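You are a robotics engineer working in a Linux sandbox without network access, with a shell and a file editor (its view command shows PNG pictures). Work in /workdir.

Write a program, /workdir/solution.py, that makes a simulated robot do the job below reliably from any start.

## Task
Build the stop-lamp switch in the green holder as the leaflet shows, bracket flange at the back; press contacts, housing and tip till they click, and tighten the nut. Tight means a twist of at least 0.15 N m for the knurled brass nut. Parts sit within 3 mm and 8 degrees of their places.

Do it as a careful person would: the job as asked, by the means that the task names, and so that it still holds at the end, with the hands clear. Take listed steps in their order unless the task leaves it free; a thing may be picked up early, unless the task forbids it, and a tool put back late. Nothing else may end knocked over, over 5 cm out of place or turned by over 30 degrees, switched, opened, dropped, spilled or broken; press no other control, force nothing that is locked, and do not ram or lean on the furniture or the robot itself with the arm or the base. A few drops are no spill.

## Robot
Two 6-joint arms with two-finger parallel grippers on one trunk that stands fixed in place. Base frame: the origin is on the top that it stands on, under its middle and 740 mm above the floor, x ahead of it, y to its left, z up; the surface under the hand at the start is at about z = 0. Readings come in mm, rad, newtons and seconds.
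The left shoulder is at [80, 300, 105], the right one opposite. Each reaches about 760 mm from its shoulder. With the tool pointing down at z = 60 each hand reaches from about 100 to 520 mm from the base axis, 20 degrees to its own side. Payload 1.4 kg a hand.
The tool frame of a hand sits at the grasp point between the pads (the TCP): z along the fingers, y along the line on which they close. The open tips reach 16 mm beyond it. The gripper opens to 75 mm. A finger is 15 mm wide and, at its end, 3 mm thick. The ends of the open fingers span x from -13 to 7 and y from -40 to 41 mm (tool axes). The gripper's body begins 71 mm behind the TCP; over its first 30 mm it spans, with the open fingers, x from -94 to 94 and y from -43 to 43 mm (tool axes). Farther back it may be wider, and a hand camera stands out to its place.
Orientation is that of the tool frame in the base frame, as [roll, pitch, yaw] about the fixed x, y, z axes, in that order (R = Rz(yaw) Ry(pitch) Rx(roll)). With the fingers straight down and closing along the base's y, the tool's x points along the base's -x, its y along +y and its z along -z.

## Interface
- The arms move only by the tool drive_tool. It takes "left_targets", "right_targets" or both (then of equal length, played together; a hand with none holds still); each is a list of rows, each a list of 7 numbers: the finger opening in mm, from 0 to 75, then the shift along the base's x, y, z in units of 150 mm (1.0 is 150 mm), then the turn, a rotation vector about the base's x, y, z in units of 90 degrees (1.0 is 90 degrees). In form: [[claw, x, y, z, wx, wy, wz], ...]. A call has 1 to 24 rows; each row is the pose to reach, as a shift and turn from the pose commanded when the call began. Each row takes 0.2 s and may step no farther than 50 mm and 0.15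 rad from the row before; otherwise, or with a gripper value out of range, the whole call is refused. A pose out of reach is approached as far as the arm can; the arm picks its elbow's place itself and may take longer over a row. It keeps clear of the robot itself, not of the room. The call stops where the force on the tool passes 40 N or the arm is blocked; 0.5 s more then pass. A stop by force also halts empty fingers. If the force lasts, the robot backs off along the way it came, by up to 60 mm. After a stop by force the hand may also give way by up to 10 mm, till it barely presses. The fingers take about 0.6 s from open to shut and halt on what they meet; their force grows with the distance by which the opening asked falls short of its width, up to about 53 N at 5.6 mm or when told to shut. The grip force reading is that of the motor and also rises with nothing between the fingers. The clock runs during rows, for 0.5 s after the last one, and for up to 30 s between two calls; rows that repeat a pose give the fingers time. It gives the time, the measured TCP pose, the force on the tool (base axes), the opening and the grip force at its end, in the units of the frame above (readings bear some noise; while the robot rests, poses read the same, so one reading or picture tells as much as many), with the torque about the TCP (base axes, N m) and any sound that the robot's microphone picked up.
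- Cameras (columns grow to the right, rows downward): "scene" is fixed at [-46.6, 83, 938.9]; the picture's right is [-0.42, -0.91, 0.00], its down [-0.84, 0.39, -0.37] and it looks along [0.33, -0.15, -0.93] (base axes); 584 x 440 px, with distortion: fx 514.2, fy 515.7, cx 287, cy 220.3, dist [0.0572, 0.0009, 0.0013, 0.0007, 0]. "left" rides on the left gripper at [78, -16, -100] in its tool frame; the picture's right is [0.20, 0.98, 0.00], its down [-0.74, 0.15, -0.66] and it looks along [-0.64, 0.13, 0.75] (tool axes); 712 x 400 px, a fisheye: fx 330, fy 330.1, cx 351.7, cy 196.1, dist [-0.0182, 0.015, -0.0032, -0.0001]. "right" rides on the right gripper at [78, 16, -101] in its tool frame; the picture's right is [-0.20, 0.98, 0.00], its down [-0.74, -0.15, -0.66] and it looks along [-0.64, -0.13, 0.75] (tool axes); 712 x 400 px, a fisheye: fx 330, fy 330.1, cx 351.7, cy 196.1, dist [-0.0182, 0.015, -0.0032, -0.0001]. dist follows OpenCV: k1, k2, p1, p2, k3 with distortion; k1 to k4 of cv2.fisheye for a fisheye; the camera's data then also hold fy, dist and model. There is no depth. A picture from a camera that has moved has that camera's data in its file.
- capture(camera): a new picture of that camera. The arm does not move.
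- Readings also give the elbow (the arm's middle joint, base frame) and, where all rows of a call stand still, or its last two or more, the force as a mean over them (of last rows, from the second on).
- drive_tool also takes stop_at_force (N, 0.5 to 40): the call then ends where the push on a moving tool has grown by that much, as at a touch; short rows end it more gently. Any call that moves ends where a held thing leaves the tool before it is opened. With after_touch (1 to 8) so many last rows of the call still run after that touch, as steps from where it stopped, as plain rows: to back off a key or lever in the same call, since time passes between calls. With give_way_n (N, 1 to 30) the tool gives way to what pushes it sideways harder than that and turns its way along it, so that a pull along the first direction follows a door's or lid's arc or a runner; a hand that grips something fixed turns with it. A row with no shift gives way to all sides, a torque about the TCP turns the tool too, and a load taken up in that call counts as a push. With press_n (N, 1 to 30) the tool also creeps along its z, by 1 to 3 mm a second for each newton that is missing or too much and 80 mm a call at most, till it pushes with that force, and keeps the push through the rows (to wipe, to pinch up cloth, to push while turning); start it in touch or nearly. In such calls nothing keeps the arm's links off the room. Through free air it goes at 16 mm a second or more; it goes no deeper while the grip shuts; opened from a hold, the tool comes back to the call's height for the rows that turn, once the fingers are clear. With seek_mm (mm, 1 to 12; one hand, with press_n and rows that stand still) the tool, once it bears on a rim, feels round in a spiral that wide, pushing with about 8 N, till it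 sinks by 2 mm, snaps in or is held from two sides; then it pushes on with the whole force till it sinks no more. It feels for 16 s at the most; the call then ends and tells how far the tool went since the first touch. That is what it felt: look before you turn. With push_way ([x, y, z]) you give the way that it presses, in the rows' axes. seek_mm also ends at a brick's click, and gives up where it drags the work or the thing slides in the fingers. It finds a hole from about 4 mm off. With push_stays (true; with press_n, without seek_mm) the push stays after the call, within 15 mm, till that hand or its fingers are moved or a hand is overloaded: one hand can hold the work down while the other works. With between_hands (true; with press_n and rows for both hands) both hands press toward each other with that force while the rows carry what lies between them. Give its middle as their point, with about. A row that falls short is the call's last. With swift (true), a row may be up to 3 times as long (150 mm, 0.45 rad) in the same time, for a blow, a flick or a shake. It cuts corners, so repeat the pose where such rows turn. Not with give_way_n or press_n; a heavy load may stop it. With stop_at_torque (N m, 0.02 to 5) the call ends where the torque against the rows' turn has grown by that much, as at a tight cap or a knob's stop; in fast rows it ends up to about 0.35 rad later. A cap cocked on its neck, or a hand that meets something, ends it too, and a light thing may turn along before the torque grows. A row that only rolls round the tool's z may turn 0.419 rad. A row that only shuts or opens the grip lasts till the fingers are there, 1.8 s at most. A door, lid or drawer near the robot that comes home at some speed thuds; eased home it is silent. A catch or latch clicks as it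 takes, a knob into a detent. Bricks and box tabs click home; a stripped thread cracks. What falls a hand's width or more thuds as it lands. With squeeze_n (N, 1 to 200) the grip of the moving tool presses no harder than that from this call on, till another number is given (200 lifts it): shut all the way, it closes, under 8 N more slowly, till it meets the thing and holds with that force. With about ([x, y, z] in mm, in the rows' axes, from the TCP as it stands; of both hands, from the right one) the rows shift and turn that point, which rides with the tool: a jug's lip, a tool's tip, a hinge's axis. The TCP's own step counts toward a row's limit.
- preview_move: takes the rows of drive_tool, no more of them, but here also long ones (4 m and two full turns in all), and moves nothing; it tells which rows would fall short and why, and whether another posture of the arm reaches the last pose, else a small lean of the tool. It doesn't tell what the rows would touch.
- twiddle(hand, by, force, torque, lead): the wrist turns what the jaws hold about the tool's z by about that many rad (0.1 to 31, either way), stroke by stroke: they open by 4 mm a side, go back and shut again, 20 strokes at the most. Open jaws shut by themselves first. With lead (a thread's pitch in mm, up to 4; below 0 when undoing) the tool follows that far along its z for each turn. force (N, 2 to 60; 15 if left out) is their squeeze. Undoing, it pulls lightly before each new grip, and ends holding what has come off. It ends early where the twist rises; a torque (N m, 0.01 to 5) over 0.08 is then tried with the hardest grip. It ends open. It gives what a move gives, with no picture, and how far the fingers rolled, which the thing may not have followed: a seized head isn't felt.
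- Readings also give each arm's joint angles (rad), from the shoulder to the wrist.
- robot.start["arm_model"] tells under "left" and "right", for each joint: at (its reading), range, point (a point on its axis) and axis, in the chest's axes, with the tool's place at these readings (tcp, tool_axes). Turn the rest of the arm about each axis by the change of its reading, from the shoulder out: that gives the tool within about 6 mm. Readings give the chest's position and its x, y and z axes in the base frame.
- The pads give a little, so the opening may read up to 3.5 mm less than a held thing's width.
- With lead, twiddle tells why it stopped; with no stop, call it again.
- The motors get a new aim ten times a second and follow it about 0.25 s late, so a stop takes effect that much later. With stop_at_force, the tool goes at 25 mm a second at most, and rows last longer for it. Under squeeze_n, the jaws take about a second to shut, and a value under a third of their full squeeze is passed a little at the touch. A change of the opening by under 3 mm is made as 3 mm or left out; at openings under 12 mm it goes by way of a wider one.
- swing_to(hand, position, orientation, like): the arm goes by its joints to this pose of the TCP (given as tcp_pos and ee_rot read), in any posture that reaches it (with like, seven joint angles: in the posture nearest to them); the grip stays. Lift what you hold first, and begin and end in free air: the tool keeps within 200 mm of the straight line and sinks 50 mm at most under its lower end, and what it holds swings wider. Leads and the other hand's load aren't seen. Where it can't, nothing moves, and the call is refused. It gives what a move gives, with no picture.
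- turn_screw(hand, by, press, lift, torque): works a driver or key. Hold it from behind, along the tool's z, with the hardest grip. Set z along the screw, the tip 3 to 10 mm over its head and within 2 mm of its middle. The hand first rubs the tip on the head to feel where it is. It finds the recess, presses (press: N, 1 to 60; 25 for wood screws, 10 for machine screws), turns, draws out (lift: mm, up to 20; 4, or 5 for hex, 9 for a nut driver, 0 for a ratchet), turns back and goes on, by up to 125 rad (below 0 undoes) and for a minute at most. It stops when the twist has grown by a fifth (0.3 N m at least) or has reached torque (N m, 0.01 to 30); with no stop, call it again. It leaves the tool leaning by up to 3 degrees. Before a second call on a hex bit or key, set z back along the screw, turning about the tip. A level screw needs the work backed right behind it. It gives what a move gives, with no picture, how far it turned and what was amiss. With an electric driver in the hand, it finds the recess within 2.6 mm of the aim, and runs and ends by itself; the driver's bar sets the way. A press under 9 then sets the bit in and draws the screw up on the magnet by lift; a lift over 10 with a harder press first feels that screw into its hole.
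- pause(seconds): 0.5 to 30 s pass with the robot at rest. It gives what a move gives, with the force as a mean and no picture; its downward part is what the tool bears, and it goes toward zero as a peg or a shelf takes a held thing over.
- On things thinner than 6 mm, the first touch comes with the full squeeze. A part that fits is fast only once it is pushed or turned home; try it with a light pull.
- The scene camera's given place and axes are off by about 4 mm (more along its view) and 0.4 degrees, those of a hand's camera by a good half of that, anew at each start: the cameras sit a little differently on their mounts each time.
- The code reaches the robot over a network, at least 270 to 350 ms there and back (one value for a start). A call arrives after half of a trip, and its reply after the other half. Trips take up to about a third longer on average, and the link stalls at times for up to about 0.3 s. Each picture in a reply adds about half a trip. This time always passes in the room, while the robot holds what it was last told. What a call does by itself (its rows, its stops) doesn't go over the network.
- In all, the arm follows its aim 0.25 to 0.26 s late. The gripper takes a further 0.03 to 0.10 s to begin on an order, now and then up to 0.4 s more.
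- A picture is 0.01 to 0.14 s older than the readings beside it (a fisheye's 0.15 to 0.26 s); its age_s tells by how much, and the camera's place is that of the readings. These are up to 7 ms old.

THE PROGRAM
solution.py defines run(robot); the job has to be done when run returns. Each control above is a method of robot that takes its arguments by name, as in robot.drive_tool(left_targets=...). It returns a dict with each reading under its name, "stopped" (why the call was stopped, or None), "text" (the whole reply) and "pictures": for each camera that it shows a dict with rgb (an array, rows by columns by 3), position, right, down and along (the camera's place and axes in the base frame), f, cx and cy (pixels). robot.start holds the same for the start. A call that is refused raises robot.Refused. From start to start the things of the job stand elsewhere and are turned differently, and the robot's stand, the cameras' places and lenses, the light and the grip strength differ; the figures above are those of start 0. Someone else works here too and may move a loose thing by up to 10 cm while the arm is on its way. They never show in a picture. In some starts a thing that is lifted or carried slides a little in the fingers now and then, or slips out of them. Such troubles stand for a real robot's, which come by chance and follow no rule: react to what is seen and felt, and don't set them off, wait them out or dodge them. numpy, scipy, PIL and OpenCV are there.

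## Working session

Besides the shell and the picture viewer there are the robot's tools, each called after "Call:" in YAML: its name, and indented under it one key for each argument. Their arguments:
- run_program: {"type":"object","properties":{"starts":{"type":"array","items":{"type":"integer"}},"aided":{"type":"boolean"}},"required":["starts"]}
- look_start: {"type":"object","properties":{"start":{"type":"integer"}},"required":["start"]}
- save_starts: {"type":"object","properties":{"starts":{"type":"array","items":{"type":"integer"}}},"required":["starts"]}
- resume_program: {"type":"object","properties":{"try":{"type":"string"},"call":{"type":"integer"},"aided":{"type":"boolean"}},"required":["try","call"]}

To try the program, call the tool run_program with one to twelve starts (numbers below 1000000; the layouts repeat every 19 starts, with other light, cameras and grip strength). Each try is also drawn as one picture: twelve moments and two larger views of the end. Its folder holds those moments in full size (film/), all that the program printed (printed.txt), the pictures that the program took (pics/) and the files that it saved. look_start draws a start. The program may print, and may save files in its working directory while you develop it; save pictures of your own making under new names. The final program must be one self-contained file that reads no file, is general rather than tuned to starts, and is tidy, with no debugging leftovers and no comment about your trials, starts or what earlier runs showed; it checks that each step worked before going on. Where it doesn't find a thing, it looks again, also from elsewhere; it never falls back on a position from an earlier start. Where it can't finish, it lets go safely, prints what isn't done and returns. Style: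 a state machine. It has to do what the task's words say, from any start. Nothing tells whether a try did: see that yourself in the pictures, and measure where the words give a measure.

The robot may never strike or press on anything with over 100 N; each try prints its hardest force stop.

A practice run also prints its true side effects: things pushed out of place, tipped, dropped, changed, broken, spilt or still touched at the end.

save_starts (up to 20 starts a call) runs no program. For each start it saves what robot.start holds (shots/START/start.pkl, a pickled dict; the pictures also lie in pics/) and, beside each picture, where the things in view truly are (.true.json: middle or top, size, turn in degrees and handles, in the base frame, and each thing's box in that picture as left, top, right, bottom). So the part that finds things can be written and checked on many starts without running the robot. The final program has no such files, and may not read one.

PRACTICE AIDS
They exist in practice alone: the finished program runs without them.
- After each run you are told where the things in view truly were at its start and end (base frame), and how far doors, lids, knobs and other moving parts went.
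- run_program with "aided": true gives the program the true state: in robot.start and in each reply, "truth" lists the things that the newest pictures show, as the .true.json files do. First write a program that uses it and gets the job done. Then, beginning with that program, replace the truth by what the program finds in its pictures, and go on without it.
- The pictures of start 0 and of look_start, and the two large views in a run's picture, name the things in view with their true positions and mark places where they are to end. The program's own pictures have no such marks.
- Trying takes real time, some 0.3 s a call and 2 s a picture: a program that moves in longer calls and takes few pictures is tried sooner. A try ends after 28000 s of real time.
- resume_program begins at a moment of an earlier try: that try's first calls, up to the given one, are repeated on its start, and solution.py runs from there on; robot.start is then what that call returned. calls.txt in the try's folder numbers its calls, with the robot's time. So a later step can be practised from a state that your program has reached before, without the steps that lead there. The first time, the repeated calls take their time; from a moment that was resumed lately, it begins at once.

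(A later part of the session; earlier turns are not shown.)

```bash
cd /workdir && sed -n 1,360p src/i_job.py
```

```text
# ---------------------------------------------------------------------------- the leaflet

class Step:
    """One part of the leaflet: its seat on its host and the gates that it passes on the way there.

    A gate is a height on the part's axis and a point of another thing that it has to meet.
    It is passed once the part has gone on by the entry.
    """

    def __init__(self, name, kind, host, seat, gates, drop=0.0, push=0.0, squeeze=40, yaw=0.0, entry=3.0):
        self.name, self.kind, self.host, self.seat, self.gates = name, KINDS[kind], host, seat, gates
        self.drop, self.push, self.squeeze, self.yaw, self.entry = drop, push, squeeze, yaw, entry


PLUNGER_TOP, NECK_TOP = ("plunger", (0, 0, 41)), ("housing", (0, 0, 51))
STEPS = [
    Step("base", "base", "holder", (0, 0, 11), [(0, "holder", (0, 0, 23))]),
    Step("right contact", "contact", "base", (0, -9, 4.2), [(0, "base", (0, -9, 18.2))], push=28, squeeze=50),
    Step("left contact", "contact", "base", (0, 9, 4.2), [(0, "base", (0, 9, 18.2))], push=28, squeeze=50),
    Step("spring", "spring", "base", (0, 0, 18.2), [(0, "base", (0, 0, 28))], drop=4.5),
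    Step("slider", "slider", "base", (0, 0, 27.6), [(0, "base", (0, 0, 32.1))], drop=1.0),
    Step("plunger", "plunger", "slider", (0, 0, 9.4), [(0, "slider", (0, 0, 15.9))]),
    Step("housing", "housing", "base", (0, 0, 14), [(0, *PLUNGER_TOP), (33, *PLUNGER_TOP), (0, "base", (0, 0, 18.2))],
         push=28, squeeze=50),
    Step("bracket", "bracket", "housing", (0, 0, 34.9), [(0, *PLUNGER_TOP), (0, *NECK_TOP)], drop=1.5,
         yaw=2.5 * DEG),
    Step("washer", "washer", "housing", (0, 0, 36.9), [(0, *PLUNGER_TOP), (0, *NECK_TOP)], drop=6),
    Step("nut", "nut", "housing", (0, 0, 43.9), [(0, *PLUNGER_TOP), (0, *NECK_TOP)]),
    Step("tip", "tip", "plunger", (0, 0, 34), [(0, *PLUNGER_TOP)], push=28, entry=0.2)]
NUT_DOWN, NUT_TWIST, NUT_OPENING, STROKE = 38.9, 0.2, 33.0, 120 * DEG
SEARCH_ORDER = ["housing", "tip", "base", "right contact", "left contact", "slider", "bracket", "nut",
                "plunger", "spring", "washer"]


# ---------------------------------------------------------------------------- the job

class Job:
    """The state machine. Each state is a method that returns the next state."""

    MOST_TRIES = 12

    def __init__(self, robot):
        self.bench = Bench(robot)
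        self.todo, self.done = list(STEPS), []
        self.tries = self.jams = 0
        self.hold = self.goal = None
        self.leads = {step.name: [] for step in STEPS}
        self.views, self.twists, self.heights = [], [], []
        self.surveyed = self.watching = self.threaded = self.clicked = False

    def run(self, state=None):
        state = state or self.set_up
        while state is not None:
            checkpoint(self, state)  # dev
            try:
                state = state()
            except Exception as trouble:
                print(f"{self.step.name if self.todo else 'end'}: {trouble}")
                note("TROUBLE", Dev.state, trouble if isinstance(trouble, (Stopped, Trouble)) else traceback.format_exc())  # dev
                state = None if state == self.park else self.park if state == self.give_up else self.again(self.recover)
        print("Not done: " + ", ".join(step.name for step in self.todo) if self.todo else "The switch is built.")

    def again(self, state, share=1.0):
        """The state in which to try once more, as long as the step has tries left."""
        self.tries += share
        return state if self.tries < self.MOST_TRIES else self.give_up

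    @property
    def step(self):
        return self.todo[0]

    # ------------------------------------------------------------------------ states

    def set_up(self):
        """Finds the cameras' seats, the holder and the arms' errors, and looks over the table."""
        bench = self.bench
        if not self.tries:
            fit_mounts(bench)
        above = bench.look_from_above()
        places = holder_candidates(above)
        if not places:
            raise Trouble("the holder doesn't show")
        bench.put("holder", HOLDER, places[self.tries // 2 % len(places)][1])
        self.map_floor([above, View(bench.robot.start["pictures"]["scene"])])
        self.views = []
        for arm in (bench.left, bench.right):
            arm.sightings = []
            views = calibrate(bench, arm)
            if len(views) < 4:
                raise Trouble("the hand cameras don't find the holder")
            self.map_floor(views)
            self.views += views + list(sweep(bench, arm))
            if arm is bench.left:
                bench.go(arm, bench.parking(arm))
        return self.survey

    def survey(self):
        """Finds the fixtures and the parts in the pictures taken so far."""
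        bench, views = self.bench, self.views
        self.map_floor(views)
        for name in ("rack", "stand"):
            place = locate_fixture(bench, views, name)
            if place is not None:
                bench.put(name, KINDS[name].shape, place)
        for view in views:
            if not view.registered and not register(bench, view):
                view.pose = view.arm.true.forward(view.joints)[0] @ view.arm.mount
        for step in sorted(STEPS, key=lambda step: SEARCH_ORDER.index(step.name)):
            found = locate(bench, views, step.kind, step.name, step.kind.rests[:1])
            for rank, (score, place) in enumerate(found[:3]):
                centre, leads = carry(place, step.kind.centre), self.leads[step.name]
                if score > (0.55 if rank else 0.3) and all(norm(centre - lead) > 40 for lead in leads):
                    leads.append(centre)
            if found and found[0][0] > 0.62:
                bench.put(step.name, step.kind.shape, found[0][1])
        self.map_floor([])
        self.views, bench.ceiling, self.surveyed = [], 45, True
        return self.next_part

    def next_part(self):
        self.tries = self.jams = 0
        self.hold = self.goal = None
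        self.threaded = self.clicked = False
        self.bench.shunned, self.bench.ruled_out = [], []
        return self.find if self.todo else self.park

    def find(self):
        """Makes sure that the step's part has a known pose."""
        bench, step = self.bench, self.step
        if step.name not in bench.things:
            place = search(bench, step.kind, step.name, self.leads[step.name])
            if place is None:
                self.tries += self.MOST_TRIES // 2
                raise Trouble("it is nowhere to be seen")
            bench.put(step.name, step.kind.shape, place)
            bench.floor.explain(step.kind.shape, place)
            self.map_floor([])
        return self.plan

    def plan(self):
        """Chooses the hand, the grip and whether the part has to be put down on the way."""
        bench, step = self.bench, self.step
        place, seat = bench.things[step.name][1], self.seat_site()
        lift = max(26, seat.lift) if norm((place - seat.place)[:2, 3]) < 15 else 26
        way = best_way(bench, seat, source=Site(step.name, step.kind, place, lift))
        self.hold, self.goal, self.jams = *(way[:2] if way else (None, None)), 0
        if way is None:
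            raise Trouble("no grip fits")
        return self.take

    def take(self):
        """Brings the open fingers round the part, with a new look at each height."""
        bench, step, hold, arm = self.bench, self.step, self.hold, self.hold.arm
        arm.grip = hold.opening
        self.approach(arm, hold.tool, hold.site.lift)
        heights = carry(hold.place, step.kind.corners)[:, 2]
        gaps = {lift: bench.finger_gap(shifted(hold.tool, lift * Z), hold.opening, (step.name,))
                for lift in (-1.5, *range(6, 34, 3))}
        hover = 1.4 * (gaps[-1.5] < 0 and np.ptp(heights) < 3)
        narrows = max([0] + [lift + 2 for lift, apart in gaps.items() if apart < 4.5 and lift > 0])
        above = max(narrows, heights.max() + 5 - carry(hold.tool, FINGER_ENDS)[:, 2].min())
        for lift in (above, hover + 1, hover):
            place = self.sight(arm)
            tool = place @ hold.twin @ hold.grip.pose
            if norm(gap(tool, hold.tool) * [1, 1, 1, 25, 25, 25]) > 6:
                self.withdraw(arm)
                return self.again(self.plan)
            if lift == hover + 1 and narrows:
                arm.settle(shifted(tool, above * Z), 0.8)
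                if not arm.lower(tool, TIP * Z, above - 3, lift + 2, 3, 0.35, slack=3.2):
                    raise Trouble("a finger meets something beside it")
            miss = arm.settle(shifted(tool, lift * Z), 1.6 if lift > hover else 0.7)
            note("take", round(lift, 1), show(gap(shifted(tool, lift * Z), arm.tool)))  # dev
            if miss[2] < -3 and self.headroom(arm.tool) > 6:
                raise Trouble("the fingers can't get down beside it")
        if norm(miss) > 1.5:
            miss = self.dip(shifted(tool, hover * Z))
        lowest = shifted(tool, (1 - self.headroom(tool)) * Z)
        if miss[2] < -1.5 or (self.tries >= 1 and not hover and bench.finger_gap(lowest, hold.opening) > 0.5):
            self.feel_ground(lowest)
            miss = self.dip(shifted(tool, hover * Z))
        if miss[2] < -1.5 or norm(miss) > 3:
            raise Trouble("the fingers can't get down beside it")
        if hover:
            arm.lower(tool, TIP * Z, -0.6, -4, 0.8)
            note("touch", show(gap(tool, arm.tool)), arm.force)  # dev
        return self.grasp

    def grasp(self):
        """Shuts the fingers on the part, lifts it and looks how it sits."""
        bench, step, hold, arm = self.bench, self.step, self.hold, self.hold.arm
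        place, width = bench.things[step.name][1] @ hold.twin, hold.grip.width
        arm.set_grip(0, squeeze_n=step.squeeze)
        note("shut", arm.opening, width, arm.reply[arm.side + "_gripper_force"])  # dev
        centre = carry(place, step.kind.centre)
        if not min(width - 3.6, 0.8 * width) < arm.opening < width + 1.5:
            bench.ruled_out += [centre] * (arm.opening < 1 and self.tries > 1)
            raise Trouble("the fingers didn't close on it as planned")
        seat = inverse(arm.tool) @ place
        aside = carry(seat, carry(hold.grip.pose, 12 * Z))[1]
        bench.held[arm.side] = (step.kind.shape, shifted(seat, -aside * Y))
        self.forget_part()
        top = shifted(arm.tool, hold.site.lift * Z)
        sunk = bench.support(centre) - carry(place, step.kind.corners)[:, 2].min()
        if sunk > 3 and not arm.draw(sunk):
            raise Trouble("it doesn't come out")
        arm.glide(top)
        self.weigh(arm, [bench.look(arm)])
        return self.carry

    def carry(self):
        """Keeps to the plan if the hand has about the grip that was planned; else plans anew."""
        bench, arm = self.bench, self.hold.arm
        grip = self.grip()
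        if self.goal is None or not grip.near(self.goal.grip):
            way = best_way(bench, self.seat_site(), arm=arm, grip=grip, toll=4 * self.jams)
            if way is None:
                return self.let_fall
            self.goal = way[0]
        self.hold = self.goal
        note("carry", show_hold(bench, self.hold))  # dev
        return self.align if self.hold.site.final else self.put_down

    def put_down(self):
        """Sets the part on the table, to be taken anew."""
        bench, hold, arm = self.bench, self.hold, self.hold.arm
        self.approach(arm, hold.tool, hold.site.lift)
        self.weigh(arm, [bench.look(arm)])
        self.move_part(shifted(hold.place, 6 * Z))
        self.sink(hold.place, 4, hold.drop or -3, 1.2, 0.3)
        self.let_go(hold.place)
        if hold.site.tips_to:
            self.forget_part()
        return self.again(self.find, 0.5)

    def let_fall(self):
        """Lets a part that can't be set down slide from the fingers just over the table."""
        bench, step, arm = self.bench, self.step, self.hold.arm
        spot = next(free_spots(bench, step.name, step.kind, arm))
        tool = pose(spot, arm.attitude(spot, 0, 15 * DEG))
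        points = np.vstack([FINGER_ENDS, carry(bench.held[arm.side][1], step.kind.corners)])
        tool = shifted(tool, (2 - carry(tool, points)[:, 2].min()) * Z)
        self.approach(arm, tool, 30)
        arm.glide(shifted(tool, 6 * Z), 0.9)
        arm.glide(tool)
        arm.set_grip(arm.opening + 14)
        self.forget_part(carry(tool, TIP * Z))
        del bench.held[arm.side]
        self.withdraw(arm, 15)
        return self.again(self.find)

    def align(self):
        """Brings the part over its seat and the left camera beside it, and measures the grip."""
        bench, step, hold = self.bench, self.step, self.hold
        self.approach(bench.right, hold.tool, hold.site.lift)
        busy = [bench.right.reach(shifted(hold.tool, lift * Z)) for lift in (hold.site.lift, 0)] + [bench.right.joints]
        path = way_to_watch(bench, step.kind.shape, shifted(hold.place, hold.site.lift * Z), busy)
        self.watching = path is not None
        if path:
            bench.left.travel(path)
        self.observe()
        if not self.grip().near(hold.grip):
            return self.again(self.carry, 0.5)
        self.move_part(shifted(self.gates()[0][1], 9 * Z), 0.9)
        return self.insert

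    def insert(self):
        """Leads the part through its gates, with a new look and a new try where it stalls."""
        step, hold = self.step, self.hold
        index, stalls, hold.arm.sounds = 0, 0, ""
        while index < len(step.gates):
            rise, place = self.gates()[index]
            if self.rise() > rise + 2 or stalls:
                if self.rise() > rise + 6.5 and index:
                    self.sink(place, self.rise() - rise - 2.5, 4, 2.5)
                self.move_part(shifted(place, 4 * Z))
                self.observe()
                rise, place = self.gates()[index]
                place = shifted(place, 0.7 * (stalls > 1) * turn(Z * (2.1 * stalls + self.jams)) @ X)
            depth = min(step.entry + 1.5, rise - hold.drop)
            if self.sink(place, min(3, self.rise() - rise - 1), -depth, 1.1, 0.35) or self.rise() < rise - step.entry:
                index, stalls = index + 1, 0
            else:
                stalls += 1
                note("stall", index, round(self.rise() - rise, 1))  # dev
                if stalls > 4:
                    raise Trouble("it jams at the entry")
        place = self.seat() @ hold.twin
        enough = max(6.3, 7.7 - step.entry) if step.push else max(hold.drop + 2.2, rise - 6)
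        for _ in range(3):
            self.sink(place, self.rise() - 2, hold.drop or -2.5, 1.8)
            note("sunk to", show(gap(self.part(), self.seat() @ hold.twin)))  # dev
            place = None if self.rise() < enough else self.wriggle(place)
            if place is None:
                break
        if self.rise() > enough:
            raise Trouble("it stops short of its seat")
        return self.press if step.push else self.release

    def press(self):
        """Pushes harder and harder, following the part as it gives, till it clicks."""
        step, arm = self.step, self.bench.right
        rest, start, joints = arm.command, arm.tool, arm.joints
        for force in np.arange(4, step.push + 1, 4):
            if "snap" in arm.sounds:
                break
            advance = np.clip(start[2, 3] - arm.tool[2, 3] - 1, 0, 9)
            command = rest + arm.true.solve(shifted(start, -advance * Z), joints) - joints + arm.load(-force * Z)
            arm.send([(arm.command + command) / 2, command, command, command])
            note("press", force, arm.force, show(gap(self.part(), self.seat() @ self.hold.twin)))  # dev
        self.clicked = "snap" in arm.sounds
        rest = rest + arm.true.solve(shifted(start, min(0, arm.tool[2, 3] - start[2, 3] + 1) * Z), joints) - joints
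        arm.send([rest + share * (arm.command - rest) for share in (0.75, 0.5, 0.25, 0, 0)])
        if not self.clicked and self.rise() > 0.7:
            raise Trouble("it doesn't click")
        return self.release

    def release(self):
        self.let_go(self.seat())
        return self.check

    def check(self):
        """Looks whether the part sits in its place, from two more sides if that isn't clear."""
        step = self.step
        if not (self.in_place(step, self.watch(), sure=self.clicked) or self.in_place(step, self.look_at_holder())):
            raise Trouble("it doesn't sit in its place")
        return self.reach_nut if step.name == "nut" else self.tick_off

    def reach_nut(self):
        """Sets the open fingers round the nut."""
        bench, arm = self.bench, self.bench.right
        self.threaded, self.watching, arm.grip = True, False, NUT_OPENING
        bench.go(bench.left, bench.parking(bench.left), 8)
        self.approach(arm, self.nut_tool(0), 14)
        self.nut_height()
        arm.settle(shifted(self.nut_tool(0), 11 * Z), 1.3)
        self.twists, self.heights = [], []
        return self.run_down

    def run_down(self):
        """One stroke with a grip so light that the fingers slip when the nut is down."""
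        arm = self.bench.right
        self.grip_nut(10)
        arm.glide(shifted(self.nut_tool(STROKE), -0.6 * Z), 0.0)
        self.twists.append(arm.twist)
        arm.set_grip(NUT_OPENING)
        self.heights.append(self.nut_height())
        note("stroke", round(self.heights[-1], 2), self.twists[-1])  # dev
        down = sum(height < NUT_DOWN + 0.6 for height in self.heights)
        if len(self.heights) > 11 and np.mean(self.heights[-7:-3]) - 0.5 < np.mean(self.heights[-3:]) < NUT_DOWN + 2.2:
            down = 3
        if down > 2 or (down and self.twists[-1] > np.median(self.twists) + 0.08):
            return self.tighten
        if len(self.heights) > 24:
            raise Trouble("it doesn't run down the thread")
        return self.run_down

    def tighten(self):
```

```bash
cd /workdir && sed -n 360,700p src/i_job.py
```

```text
    def tighten(self):
        """Turns on in small steps with a firm grip, till the twist stays well over that of the free nut."""
        arm, free = self.bench.right, np.median(self.twists)
        self.grip_nut(50)
        for angle in np.arange(2, 110, 2) * DEG:
            arm.glide(self.nut_tool(angle), 0.0)
            twists = [arm.twist - free]
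            while twists[0] > 1.3 * NUT_TWIST and len(twists) < 5:
                arm.send([arm.command] * 2)
                twists.append(arm.twist - free)
            note("tighten", round(angle / DEG), free, np.array(twists), show(gap(arm.tool, self.nut_tool(angle))))  # dev
            if len(twists) > 2 and np.mean(twists[2:]) > NUT_TWIST:
                arm.set_grip(NUT_OPENING)
                self.withdraw(arm, 15)
                print(f"nut: tightened with {np.mean(twists[2:]):.2f} N m")
                if self.nut_height() > NUT_DOWN + 2.5:
                    raise Trouble("it is tight but not down")
                return self.tick_off
        arm.set_grip(NUT_OPENING)
        return self.run_down

    def tick_off(self):
        self.done.append(self.todo.pop(0).name)
        return self.next_part

    def recover(self):
        """Gets the hands clear and goes on from what is then known."""
        bench = self.bench
        if not self.surveyed:
            for arm in (bench.right, bench.left):
                arm.travel([bench.parking(arm)])
            return self.set_up
        arm = self.hold.arm if self.hold else bench.right
        if self.hold and not self.threaded:
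            bench.shunned.append(self.hold.tool)
        if arm.side in bench.held and self.gripping(arm):
            if self.withdraw(arm):
                self.jams += 1
                self.goal = self.goal if self.jams < 2 else None
                return self.carry
            if self.hold.site.final and self.rise() < 2:
                return self.release
        if arm.side in bench.held:
            self.forget_part(carry(self.part(), self.step.kind.centre))
            del bench.held[arm.side]
        arm.set_grip(max(arm.grip, arm.opening + 5, self.hold.opening if self.hold else 0))
        self.withdraw(arm)
        if self.threaded:
            return self.reach_nut
        self.forget_part()
        return self.audit

    def audit(self):
        """Looks at the holder: the part may be in it, and loose parts that have left it go back on the list."""
        views = self.look_at_holder()
        if self.hold and self.in_place(self.step, views, least=0.42, sure=self.clicked):
            return self.reach_nut if self.step.name == "nut" else self.tick_off
        while self.done and views and self.step.name not in self.bench.things:
            step = STEPS[len(self.done) - 1]
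            if step.push or step.name == "nut" or self.in_place(step, views):
                break
            self.todo.insert(0, step)
            self.done.pop()
        return self.find

    def give_up(self):
        """Lets go of what a hand still holds."""
        if self.hold and self.hold.arm.side in self.bench.held:
            self.withdraw(self.hold.arm)
            self.let_fall()
        return self.park

    def park(self):
        """Takes both hands away."""
        bench = self.bench
        for arm in (bench.left, bench.right):
            if self.surveyed:
                self.withdraw(arm)
                bench.go(arm, bench.parking(arm))
        return None

    # ------------------------------------------------------------------------ looking

    def map_floor(self, views):
        bench = self.bench
        for view in views:
            bench.floor.carve(view)
        for thing in bench.things.values():
            bench.floor.explain(*thing)
        bench.floor.update(bench.holder[0, 3] + 50)

    def forget_part(self, point=None, step=None):
        """Drops the known pose of a step's part, but keeps in mind where to look for it."""
        step = step or self.step
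        if step.name in self.bench.things:
            self.leads[step.name][:1] = [carry(self.bench.things.pop(step.name)[1], step.kind.centre)]
        if point is not None:
            self.leads[step.name][:1] = [point]

    def sight(self, arm):
        """The pose of the step's part in a new picture; it has to lie about where it lay.

        Its height is known better than the hand's, so a difference in height goes to the hand.
        """
        bench, step, kind = self.bench, self.step, self.step.kind
        view, old = bench.look(arm), bench.things[step.name][1]
        register(bench, view)
        centre = carry(old, kind.centre)
        finder = Finder(bench, view, kind, step.name, centre, 8)
        remote = min(norm(centre - place[:3, 3]) for _, place in bench.fixtures()) if view.registered else np.inf
        firmness = stiffness([2, 2, np.clip(0.009 * remote, 0.4, 1.4)], kind.play(old, 0.012), pivot=centre - old[:3, 3])
        fit = hunt([view], kind, old, firmness, finder.others)
        score, moved = finder.score(fit.pose), carry(fit.pose, kind.centre) - centre
        note("sight", round(score, 2), view.registered, show(gap(fit.pose, old)))  # dev
        snap(self, [view], [(step.kind.shape, fit.pose)])  # dev
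        if score < (0.28 if norm(moved) < 1.5 else 0.45):
            raise Trouble("it isn't where it was")
        arm.correct(-moved[2] * Z)
        bench.put(step.name, kind.shape, shifted(fit.pose, -moved[2] * Z))
        return bench.things[step.name][1]

    def gripping(self, arm):
        return arm.opening > max(1.0, 0.3 * self.hold.grip.width)

    def grip(self):
        """The grip that the hand has, as last measured."""
        return Grip(inverse(self.bench.held[self.hold.arm.side][1]), self.hold.grip.width)

    def weigh(self, arm, views):
        """Measures how the part sits in the fingers."""
        bench, step = self.bench, self.step
        if not self.gripping(arm):
            raise Trouble("it has left the fingers")
        tool, place = arm.tool, arm.tool @ bench.held[arm.side][1]
        pivot, others = carry(tool, (TIP - 3) * Z) - place[:3, 3], bench.near(place[:3, 3], 150)
        fits, roll = [], 0.12 if step.kind.shape.sheets else 0.045
        for slack in (0.7 * len(views), 3, 5):
            firmness = stiffness([slack, 0.6, slack], [roll, 0.05 * slack, roll], tool[:3, :3], pivot)
            fits.append(hunt(views, step.kind, place, firmness, others))
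            fit = fits[-1]; note("weigh", len(views), round(fit.agreement, 2), round(fit.colour, 2), fit.count, show(gap(inverse(tool) @ fit.pose, inverse(tool) @ place)), arm.opening)  # dev
            if fits[-1].agreement > 0.55:
                break
        most = max(1, *(fit.count for fit in fits))
        fit = max(fits, key=lambda fit: fit.agreement * (fit.count / most) ** 0.3 - 0.06 * fits.index(fit))
        snap(self, views, [(step.kind.shape, fit.pose)])  # dev
        if fit.agreement > 0.3:
            bench.held[arm.side] = (step.kind.shape, inverse(tool) @ fit.pose)

    def watch(self):
        """Pictures of the holder from the right hand and, if it is there, from the left."""
        bench, views = self.bench, []
        for arm in (bench.right, bench.left)[:1 + self.watching]:
            view = bench.look(arm)
            if register(bench, view, ("holder",)) or arm is bench.right:
                views.append(view)
        return views

    def observe(self):
        """Measures the held part and the parts that it has to meet."""
        bench, step = self.bench, self.step
        views = self.watch()
        for name in sorted({step.host} | {gate[1] for gate in step.gates}):
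            if name != "holder":
                shape, place = bench.things[name]
                others = bench.near(place[:3, 3], 90, (name,)) + bench.loads()
                fit = fit_thing(views, shape, place, stiffness([0.4, 0.4, 0.2], 0.01), others, NARROW)
                note("host", name, round(fit.agreement, 2), fit.count, show(gap(fit.pose, place)))  # dev
                bench.put(name, shape, fit.pose)
        self.weigh(bench.right, views)

    def look_at_holder(self):
        self.watching = False
        return list(look_round(self.bench, carry(self.bench.holder, 35 * Z), 190, int(self.tries)))

    def in_place(self, step, views, sure=False, least=0.3):
        """Measures a part at its seat; whether it sits there. It stays known if it shows just above."""
        bench, seat = self.bench, self.seat(step)
        firmness = stiffness([1, 1, 2.5], [0.05, 0.05, 0.05 if step.kind.fold else 0.002])
        self.forget_part(step=step)
        for rise in (0, 6):
            fit = hunt(views, step.kind, shifted(seat, rise * Z), firmness, bench.near(seat[:3, 3], 60, (step.name,)))
            note("check", step.name, round(fit.agreement, 2), round(fit.colour, 2), fit.count, show(gap(fit.pose, seat)), show_pose(bench, fit.pose))  # dev
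            snap(self, views, [(step.kind.shape, fit.pose)])  # dev
            off = np.abs(gap(fit.pose, seat))
            near = norm(off[:2]) < 2.5 and off[2] < (1.5 if step.push else 3) and off[3:].max() < 9 * DEG
            sits = near and fit.agreement > 0.35 and fit.colour > least
            if sits or sure or (fit.agreement > 0.55 and fit.colour > 0.45):
                bench.put(step.name, step.kind.shape, seat if sure and not sits else fit.pose)
                return sits or sure
        return False

    # ------------------------------------------------------------------------ where the part belongs

    def seat(self, step=None):
        """The pose in which a step's part belongs, on its host as that stands."""
        things, step = self.bench.things, step or self.step
        frame = things["housing" if "housing" in self.done else "base" if self.done else "holder"][1]
        yaw = heading(self.bench.holder[:3, 0])
        yaw += wrap(heading(frame[:3, 0]) - yaw, np.pi)
        return pose(self.point_of(step.host, step.seat), turn(Z * (yaw + step.yaw)))

    def point_of(self, name, point):
        return carry(self.bench.things[name][1], point)

    def gates(self):
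        """For each gate, how far above the seat the part meets it, and the part's pose there."""
        seat, result = self.seat(), []
        for height, name, point in self.step.gates:
            place = pose(self.point_of(name, point) - height * Z, seat[:3, :3])
            result.append((place[2, 3] - seat[2, 3], place @ self.hold.twin))
        return result

    def seat_site(self):
        step, seat = self.step, self.seat()
        rise = self.point_of(*step.gates[0][1:])[2] - seat[2, 3]
        return Site(step.name, step.kind, seat, rise + 9, step.drop, final=True, lean_cost=3 if step.push else 1.5)

    # ------------------------------------------------------------------------ the nut

    def nut_tool(self, angle):
        """The tool's pose on the nut, an angle into a stroke."""
        place, arm = self.bench.things["nut"][1], self.bench.right
        yaw = heading(place[:3, 3] - arm.base) + STROKE / 2 - angle
        return pose(place[:3, 3] + (TIP + 2.5) * Z, turn(Z * yaw) @ FINGERS_DOWN)

    def grip_nut(self, squeeze):
        arm = self.bench.right
        arm.glide(self.nut_tool(-0.04), 0.7)
        arm.settle(self.nut_tool(0), 1.3)
        arm.set_grip(0, squeeze_n=squeeze)

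    def nut_height(self):
        """Measures how high the nut stands on the housing."""
        bench, kind = self.bench, self.step.kind
        views, old = self.watch(), bench.things["nut"][1]
        fit = hunt(views, kind, old, stiffness([0.3, 0.3, 1.2], [0.02, 0.02, 0.002]), bench.near(old[:3, 3], 60, ("nut",)))
        height = carry(inverse(bench.things["housing"][1]), fit.pose[:3, 3])[2]
        snap(self, views, [(kind.shape, fit.pose)])  # dev
        bench.put("nut", kind.shape, pose(self.point_of("housing", height * Z), old[:3, :3]))
        return height

    # ------------------------------------------------------------------------ moving

    def part(self):
        arm = self.hold.arm
        return arm.tool @ self.bench.held[arm.side][1]

    def approach(self, arm, tool, lift):
        """Goes through free air to a posture well above a pose of the tool."""
        bench, over = self.bench, arm.reach(shifted(tool, lift * Z))
        rise = max(14, bench.ceiling + 16 - carry(shifted(tool, lift * Z), FINGER_ENDS)[:, 2].min())
        goal = None if over is None else bench.raised(arm, over, rise)
        if goal is None or not bench.go(arm, goal):
            raise Trouble("the way there is blocked")

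    def withdraw(self, arm, least=0):
        """Lifts the hand straight up, clear of what stands round it; False if what it holds is stuck."""
        bench = self.bench
        ends = carry(arm.tool, FINGER_ENDS)
        if arm.side in bench.held:
            shape, seat = bench.held[arm.side]
            ends = np.vstack([ends, carry(arm.tool @ seat, shape.skin(3))])
        tops = [carry(place, np.vstack(shape.corners))[:, 2].max()
                for shape, place in bench.near(ends.mean(axis=0), 25, ("mast",))]
        rise = max(least, max([bench.ceiling] + tops) + 12 - ends[:, 2].min())
        top = shifted(arm.tool, rise * Z)
        if arm.side in bench.held and bench.distance(ends) < 1.5 and not arm.draw(min(rise, 14)):
            return False
        arm.glide(top)
        return True

    def dip(self, tool):
        """Comes down to a pose once more; gives the miss."""
        self.hold.arm.settle(shifted(tool, 4 * Z), 1.5)
        return self.hold.arm.settle(tool)

    def headroom(self, tool):
        """How high the open fingers are above what the part lies on."""
        ends = np.vstack([carry(tool @ place, FINGER.corners[0]) for place in finger_places(self.hold.opening)])
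        return ends[:, 2].min() - self.bench.support(carry(self.hold.place, self.step.kind.centre))

    def feel_ground(self, lowest):
        """Learns how far the part truly is from the camera by a touch on what it lies on."""
        arm = self.hold.arm
        if not arm.lower(lowest, TIP * Z, min(5, arm.tool[2, 3] - lowest[2, 3] - 2), -7, 1.2, slack=3.2):
            ray = carry(self.hold.place, self.step.kind.centre) - carry(arm.tool, arm.mount[:3, 3])
            note("ground", self.headroom(arm.tool), arm.force)  # dev
            if self.headroom(arm.tool) < 6.5:
                arm.correct(ray / -ray[2] * (self.headroom(arm.tool) + 0.2))

    def rise(self):
        """How far the held part is above its seat."""
        return self.part()[2, 3] - self.seat()[2, 3]

    def move_part(self, place, trust=0.6):
        arm = self.hold.arm
        arm.glide(place @ inverse(self.bench.held[arm.side][1]), trust)
        moved(place, self.part(), arm.force)  # dev

    def sink(self, place, first, last, stride, trust=0.0):
        """Lowers the part from one height above a pose to another; False where something holds it up."""
        arm = self.hold.arm
        seat = self.bench.held[arm.side][1]
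        return arm.lower(place @ inverse(seat), seat[:3, 3], first, last, stride, trust)

    def wriggle(self, place):
        """Stirs a stuck part under a light push; the pose above which it slipped on down, or None."""
        height, swing = self.part()[2, 3] - place[2, 3], 0.25 / self.step.kind.shape.high[:2].max()
        for index, share in enumerate((1, 2, 0, -1, -2, 0)):
            stirred = nudged(place, np.r_[0.7 * np.cos(2.1 * index), 0.7 * np.sin(2.1 * index), 0, 0, 0, share * swing])
            self.move_part(shifted(stirred, (height - 2.4) * Z), 0.0)
            if self.part()[2, 3] - place[2, 3] < height - 1.3:
                return stirred
        return None

    def let_go(self, place):
        bench, arm = self.bench, self.hold.arm
        arm.set_grip(self.hold.opening)
        del bench.held[arm.side]
        bench.put(self.step.name, self.step.kind.shape, place)
        self.withdraw(arm, 15)


def run(robot):
    Job(robot).run()
```

```bash
cd /workdir && cat src/h_setup.py src/e_bench.py
```

```text
# ---------------------------------------------------------------------------- looking about

class Trouble(Exception):
    """A step could not be done."""


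CALIBRATION_LOOKS = [(255, 0, 0, 0, 0), (230, 50, 0, 0, 0.3), (200, 95, 0, 0, 0), (205, 20, 20, 5, -0.4),
                     (205, -45, 0, 0, -0.3), (200, -95, 0, 0, 0), (205, -20, -18, 5, 0.4), (200, 0, 0, 22, 0)]


def fit_mounts(bench):
    """Draws both hands back and finds their cameras' seats from the open and the narrow fingers."""
    for arm in (bench.right, bench.left):
        views = [(View(bench.robot.start["pictures"][arm.side]), arm.opening)]
        arm.grip = 14.0
        arm.travel([bench.parking(arm)])
        views.append((arm.look(), arm.opening))
        score = arm.fit_mount(views)
        note(arm.side, "mount", round(score, 2), arm.mount[:3, 3].round(2))  # dev


def calibrate(bench, arm):
    """Looks at the holder from many postures to learn the arm's errors; gives the pictures."""
    views = []
    for distance, spin, tilt, lean, aside in CALIBRATION_LOOKS:
        goal = bench.outlook(arm, carry(bench.holder, 15 * Z), distance, spin * DEG * arm.sign,
                             tilt * DEG, lean * DEG, (aside, -0.22, 1))
        if goal is not None and bench.go(arm, goal):
            view = bench.look(arm)
            if (len(arm.sightings) > 3 and register(bench, view)) or register(bench, view, rough=True):
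                views.append(view)
    return views


def look_at(bench, arm, target, distance, spins, sights):
    """A picture of a place on the table, or None if the hand can't get a view of it."""
    for sight, spin in itertools.product(sights, spins):
        goal = bench.outlook(arm, target, distance, spin * DEG * arm.sign, sight=sight)
        if goal is not None and bench.go(arm, goal):
            view = bench.look(arm)
            register(bench, view)
            return view
    return None


def sweep(bench, arm, shift=0):
    """Yields pictures of the arm's half of the table."""
    for index, y in enumerate((-270, -140, -10) if arm is bench.right else (120, 250)):
        for x in (130, 260, 390)[::1 if index % 2 == 0 else -1]:
            target = np.array([x + shift, bench.holder[1, 3] + y - shift, 0])
            target[0] = max(target[0], arm.base[0] + np.sqrt(max(0, 160 ** 2 - (target[1] - arm.base[1]) ** 2)))
            spins = (60, 100, 0, -60) if x < 200 else (0, 50, -50, 100)
            view = look_at(bench, arm, target, 225, spins[::-1] if shift else spins, [(0, -0.17, 1)])
            if view is not None:
                yield view


def look_round(bench, point, distance, turned=0):
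    """Yields pictures of a place from two sides, taken by the hand that is better placed for it."""
    arms = sorted((bench.right, bench.left), key=lambda arm: norm(point - arm.base) - 90 * arm.sign)
    for side in (1, -1):
        spins = side * np.roll((45, 80, 15, 120), -turned)
        for sights, arm in itertools.product(([(0, -0.3, 1)], [(0.55, -0.1, 1), (-0.55, -0.1, 1)]), arms):
            view = look_at(bench, arm, point, distance, spins, sights)
            if view is not None:
                yield view
                break


def inspect(bench, kind, name, place, view, turned):
    """Looks closely at what may be a part in a view, however it lies; its score and its pose."""
    point = carry(place, kind.centre)
    views = (list(look_round(bench, point, 185, turned)) + [view])[:2]
    found = [sighting(bench, views, kind, name, point, lambda finder: finder.best(kind.rests))]
    found += [at_home(bench, views, kind, name, home) for home in homes(bench, kind)
              if norm(carry(home, kind.centre) - point) < 15]
    score, place = max(found, key=lambda f: f[0])
    if len(views) == 2 and 0.2 < score < 0.75 and bench.distance(carry(place, kind.corners), (name,)) < 8:
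        tilted_score, tilted = leaning(bench, views, kind, name, carry(place, kind.centre))
        note("leaning", round(score, 2), round(tilted_score, 2), show_pose(bench, tilted))  # dev
        if tilted_score > score + 0.09:
            score, place = tilted_score - 0.03, tilted
    note("inspect", name, round(score, 2), place is not None and show_pose(bench, place))  # dev
    if place is not None: snap(Dev.job, views, [(kind.shape, place)])  # dev
    return score, place


def search(bench, kind, name, leads):
    """Looks for a part at some leads and round the first, then all over the table; its pose, or None.

    The longer the search lasts, the less clear a sighting has to be.
    """
    right, left = bench.right, bench.left
    right.grip = left.grip = 14.0
    beside = [lead + way for lead in leads[:1] for way in (70 * X, -70 * X, 70 * Y, -70 * Y)]
    rounds = [look_round(bench, spot * [1, 1, 0], 250) for spot in leads + beside]
    sweeps = [sweep(bench, arm, shift) for shift in (0, 50) for arm in (right, left)]
    inspected, best = 9 * bench.ruled_out, (0.0, None)
    for count, view in enumerate(itertools.chain(*rounds[:-2], *sweeps[:2], *rounds[-2:], *sweeps[2:])):
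        for score, place in locate(bench, [view], kind, name, kind.rests)[:3]:
            centre = carry(place, kind.centre)
            expected = any(norm(centre - lead) < 15 for lead in leads[:1])
            visits = sum(norm(centre - other) < 12 for other in inspected)
            if score > (0.56 + 0.06 * visits if visits else 0.28 if expected else 0.42):
                inspected.append(centre)
                score, place = inspect(bench, kind, name, place, view, visits)
                best = max(best, (score + 0.08 * expected, place), key=lambda found: found[0])
                if best[0] > 0.6:
                    break
        if best[0] > max(0.45, 0.6 - 0.007 * count):
            return best[1]
    return None


# ---------------------------------------------------------------------------- the bench

class Floor:
    """Where the cameras have seen bare table, and how high whatever covers the rest may be."""

    CELL = 4
    CORNER = np.array([-120, -640])

    def __init__(self):
        self.free = np.zeros((210, 320), bool)
        self.cells = np.dstack([*np.indices(self.free.shape)]) * self.CELL + self.CORNER
        self.heights = np.zeros(self.free.shape, np.float32)

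    def carve(self, view):
        points = np.dstack([self.cells, np.zeros(self.free.shape)])
        pixels = view.project(points)
        rays = unit(points - view.eye)
        bare = sample(cv2.erode(view.tint("table"), np.ones((3, 3))), pixels) > 0.6
        self.free |= bare & view.shows(pixels) & (rays[..., 2] < -0.45) & (rays @ view.pose[:3, 2] > 0.3)

    def outline(self, shape, place, grow):
        """The cells under a shape."""
        mask = np.zeros(self.free.shape, np.uint8)
        for corners in shape.corners:
            hull = cv2.convexHull(np.float32(carry(place, corners)[:, :2] - self.CORNER)[:, ::-1] / self.CELL)
            cv2.fillConvexPoly(mask, hull.round().astype(np.int32), 1)
        return cv2.distanceTransform(1 - mask, cv2.DIST_L2, 3) <= grow / self.CELL

    def explain(self, shape, place):
        top = min(60, carry(place, np.vstack(shape.corners))[:, 2].max())
        self.free |= self.outline(shape, place, 7 + 0.25 * top)

    def update(self, behind):
        """Large covered patches are the leaflets, leaning back from x = behind on, or the wall."""
        covered = cv2.morphologyEx(np.uint8(~self.free), cv2.MORPH_OPEN, np.ones((3, 3), np.uint8))
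        large = cv2.morphologyEx(covered, cv2.MORPH_OPEN, np.ones((15, 15), np.uint8)) > 0
        large = (cv2.dilate(np.uint8(large), np.ones((7, 7), np.uint8)) & covered) > 0
        leaning = large & (self.cells[..., 0] > behind)
        run = np.zeros(self.free.shape)
        for row in range(1, len(run)):
            run[row] = (run[row - 1] + self.CELL) * leaning[row]
        beside = cv2.dilate(np.uint8(self.free & (self.cells[..., 0] > 170)), np.ones((131, 1), np.uint8))
        wall = np.roll(np.cumsum(beside, axis=1) == 0, 5, axis=1) & (self.cells[..., 1] < -440)
        wall[:, :5] = True
        self.small = (covered > 0) & ~large
        self.heights = np.where(wall, 600, np.maximum(run * 1.45, 36 * self.small).clip(0, 270))
        self.beyond = cv2.erode(np.uint8(large), np.ones((7, 7), np.uint8)) > 0
        self.levels = np.r_[5:45:10, 50:300:15]
        self.gaps = np.array([cv2.distanceTransform(np.uint8(self.heights < level), cv2.DIST_L2, 5)
                              for level in self.levels]) * self.CELL - self.CELL / 2

    def cell(self, points):
        row, column = ((np.asarray(points)[..., :2] - self.CORNER) / self.CELL).round().astype(int).T
        return row.clip(0, self.free.shape[0] - 1), column.clip(0, self.free.shape[1] - 1)

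    def distance(self, points):
        """About how far the points are from the things that no model explains."""
        aside = self.gaps[(slice(None), *self.cell(points))]
        above = points[:, 2] - self.levels[:, None] - 5
        return np.where(aside > 0, np.hypot(aside, above.clip(0)), above).min(axis=0)


class Bench:
    """The two arms, all that is known to stand on the table, and safe ways between it."""

    def __init__(self, robot):
        self.robot = robot
        self.right, self.left = Arm(robot, "right"), Arm(robot, "left")
        self.floor = Floor()
        self.things = {"mast": (MAST, pose())}
        for arm in (self.right, self.left):
            self.things[arm.side + " foot"] = (FOOT, pose([*arm.base[:2], 0]))
        self.held, self.shunned, self.ruled_out = {}, [], []
        self.ceiling = 55

    @property
    def holder(self):
        return self.things["holder"][1]

    def other(self, arm):
        return self.left if arm is self.right else self.right

    def put(self, name, shape, place):
        self.things[name] = (shape, place)

    def loads(self):
        return [(self.held[arm.side][0], arm.tool @ self.held[arm.side][1])
                for arm in (self.right, self.left) if arm.side in self.held]

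    def look(self, arm):
        view = arm.look()
        view.other_hands = self.other(arm).solids()
        return view

    def look_from_above(self):
        view = View(self.robot.capture(camera="scene")["pictures"]["scene"])
        view.other_hands = self.right.solids() + self.left.solids()
        return view

    def support(self, point):
        """The height of the fixtures' top, or of the table, under a point."""
        top, foot = np.array([[point[0], point[1], 40.0]]), np.array([point[0], point[1], 0.0])
        shares = [shape.first_hits(carry(inverse(place), top), carry(inverse(place), foot), 0)[0]
                  for shape, place in self.fixtures()]
        return 40 * (1 - min([1] + shares))

    def fixtures(self):
        return [self.things[name] for name in ("holder", "rack", "stand") if name in self.things]

    def near(self, point, radius, skip=()):
        """The things that come within about a radius of a point."""
        found = []
        for name, (shape, place) in self.things.items():
            local = (point - place[:3, 3]) @ place[:3, :3]
            if name not in skip and norm(local - local.clip(shape.low, shape.high)) < radius:
                found.append((shape, place))
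        return found

    def distance(self, points, skip=(), limit=60):
        """The least distance of some points from the known things."""
        middle = points.mean(axis=0)
        radius = np.linalg.norm(points - middle, axis=1).max()
        return min([limit] + [shape.distance(carry(inverse(place), points)).min()
                              for shape, place in self.near(middle, radius + limit, skip)])

    def room(self, points, skip=(), limit=60):
        """The least distance of some points from all that stands on the table."""
        return min(self.distance(points, skip, limit), self.floor.distance(points).min())

    def finger_gap(self, tool, opening, skip=(), things=None):
        """How far the fingers keep from the table and the known things, finely measured."""
        fingers = [tool @ place for place in finger_places(opening)]
        points = np.vstack([carry(place, FINGER_SKIN) for place in fingers])
        least = min(8, points[:, 2].min()) if things is None else 8
        for shape, place in self.near(tool[:3, 3], 75 + opening / 2, skip) if things is None else things:
            local = carry(inverse(place), points)
            local = local[((local > shape.low - 8) & (local < shape.high + 8)).all(axis=1)]
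            apart = shape.distance(local).min() if len(local) else 8
            if apart < least + 3 and shape not in (MAST, FOOT):
                skin = shape.skin(2)
                skin = skin[((skin > local.min(axis=0) - 8) & (skin < local.max(axis=0) + 8)).all(axis=1)] if len(local) else skin
                apart = min([apart] + [FINGER.distance(carry(inverse(finger) @ place, skin)).min(initial=8) for finger in fingers])
            least = min(least, apart)
        return float(least)

    def body_gap(self, arm, joints, skip=()):
        """How far the palm, the camera and the links keep from the table, the things and the upper arm."""
        palm, balls = carry(arm.true.forward(joints)[0], arm.palm.skin(18)), arm.balls(joints)
        links = np.array([self.floor.distance(balls[3:]), MAST.distance(balls[3:])]) - BALL_RADII[3:]
        own = cdist(palm, balls[:5]) - BALL_RADII[:5] - np.where(arm.palm.skin(18)[:, :1] > 30, -3, 10)
        return float(min(palm[:, 2].min(), self.room(palm, skip), links.min(), own.min()))

    def arm_gap(self, arm, joints, other_joints=None):
        """How far one arm keeps from the other, less the distance that the robot itself wants."""
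        other = self.other(arm)
        postures = [(arm, joints), (other, other.joints if other_joints is None else other_joints)]
        balls = [a.balls(q) for a, q in postures]
        solids = [a.solids(a.true.forward(q)[0]) for a, q in postures]
        hands = [np.vstack([carry(place, shape.skin(18)) for shape, place in hand]) for hand in solids]
        gaps = [(cdist(*balls) - BALL_RADII - BALL_RADII[:, None]).min()]
        gaps += [(cdist(hand, centres) - BALL_RADII).min() for hand, centres in zip(hands, balls[::-1])]
        if np.linalg.norm(hands[0] - solids[1][-1][1][:3, 3], axis=1).min() < 220:
            gaps += [shape.distance(carry(inverse(place), hands[0])).min() for shape, place in solids[1]]
        return float(min(gaps)) - 12

    def clearance(self, arm, joints, other_joints=None):
        """How far an arm in a posture, with its load, keeps from everything."""
        tool = arm.true.forward(joints)[0]
        solids = arm.solids(tool, max(arm.opening, arm.grip))[:2]
        if arm.side in self.held:
            shape, seat = self.held[arm.side]
            solids.append((shape, tool @ seat))
        points = np.vstack([carry(place, shape.skin(7)) for shape, place in solids])
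        return min(points[:, 2].min() - self.ceiling, self.room(points), self.body_gap(arm, joints),
                   self.arm_gap(arm, joints, other_joints))

    def raised(self, arm, joints, rise, inward=0):
        """A posture with the hand higher and nearer the arm's base, leaning if it has to."""
        tool = arm.true.forward(joints)[0]
        radial = unit((tool[:3, 3] - arm.base) * [1, 1, 0])
        for lean in np.arange(0, 60, 4) * DEG:
            aim = nudged(tool, np.r_[rise * Z - inward * radial, np.cross(radial, Z) * lean])
            result = arm.true.solve(aim, joints)
            if arm.true.room(result) > 0.02:
                return result
        return None

    def path_clear(self, arm, waypoints, margin):
        """Whether the way keeps the margin; near its ends, as much of it as they have."""
        postures = [waypoints[0]]
        for a, b in zip(waypoints, waypoints[1:]):
            count = int(np.abs((b - a) * [450, 400, 350, 250, 200, 130]).max() / 14) + 1
            postures += [a + (b - a) * (i + 1) / count for i in range(count)]
        ends = [self.clearance(arm, joints) for joints in (postures[0], postures[-1])]
        count = len(postures) - 1
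        for index in sorted(range(1, count), key=lambda i: -(i & -i)):
            needed = min(margin, ends[0] + 2 * index - 3, ends[1] + 2 * (count - index) - 3)
            if self.clearance(arm, postures[index]) < needed:
                return False
        return True

    def route(self, arm, goal, margin=14, start=None):
        """Joint waypoints from where the arm is to a posture, over and round the things."""
        start = arm.joints if start is None else start
        if self.path_clear(arm, [start, goal], margin):
            return [goal]
        heights = [arm.true.forward(joints)[0][2, 3] for joints in (start, goal)]
        for inward, level in itertools.product((0, 60, 130), (70, 85, 100, 130, 165, 210)):
            vias = []
            for joints, height in zip((start, goal), heights):
                top = self.raised(arm, joints, max(level - height, 0))
                radius = norm((arm.true.forward(joints)[0][:3, 3] - arm.base)[:2])
                pull = min(inward, radius - 200)
                vias.append([top, self.raised(arm, top, 0, pull)] if pull > 0 and top is not None else [top])
            path = vias[0] + vias[1][::-1] + [goal]
            if all(joints is not None for joints in path) and self.path_clear(arm, [start] + path, margin):
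                return path
        return None

    def go(self, arm, goal, margin=14):
        """Takes an arm to a posture, after the other arm has made room if it must."""
        path = None if self.arm_gap(arm, goal) < 5 else self.route(arm, goal, margin)
        other = self.other(arm)
        if path is None and np.abs(other.joints - self.parking(other)).max() > 0.15:
            aside = self.route(other, self.parking(other), 8) or self.route(other, self.parking(other), 2)
            if aside is not None:
                other.travel(aside)
                path = self.route(arm, goal, margin)
        if path is None and self.arm_gap(arm, goal) >= 0:
            path = self.route(arm, goal, 4)
        if path is not None:
            arm.travel(path)
        return path is not None

    def parking(self, arm):
        point = arm.base * [1, 1, 0] + [190, 70 * (arm is self.left), 125]
        return arm.reach(pose(point, arm.attitude(point, 0)))

    def outlook(self, arm, target, distance, spin=0.0, tilt=0.0, lean=0.0, sight=(0, -0.25, 1)):
        """A posture, free once the other arm is parked, in which the camera sees a point in a given direction."""
        for farther in (0, 20, 45, 80):
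            for extra in np.arange(0, 50, 4) * DEG:
                rotation = arm.attitude(target, spin, lean + extra, tilt)
                eye = target - (distance + farther) * rotation @ arm.mount[:3, :3] @ unit(sight)
                joints = arm.reach(pose(eye - rotation @ arm.mount[:3, 3], rotation))
                if joints is not None:
                    if self.clearance(arm, joints, self.parking(self.other(arm))) > 16:
                        return joints
                    break
        return None
```

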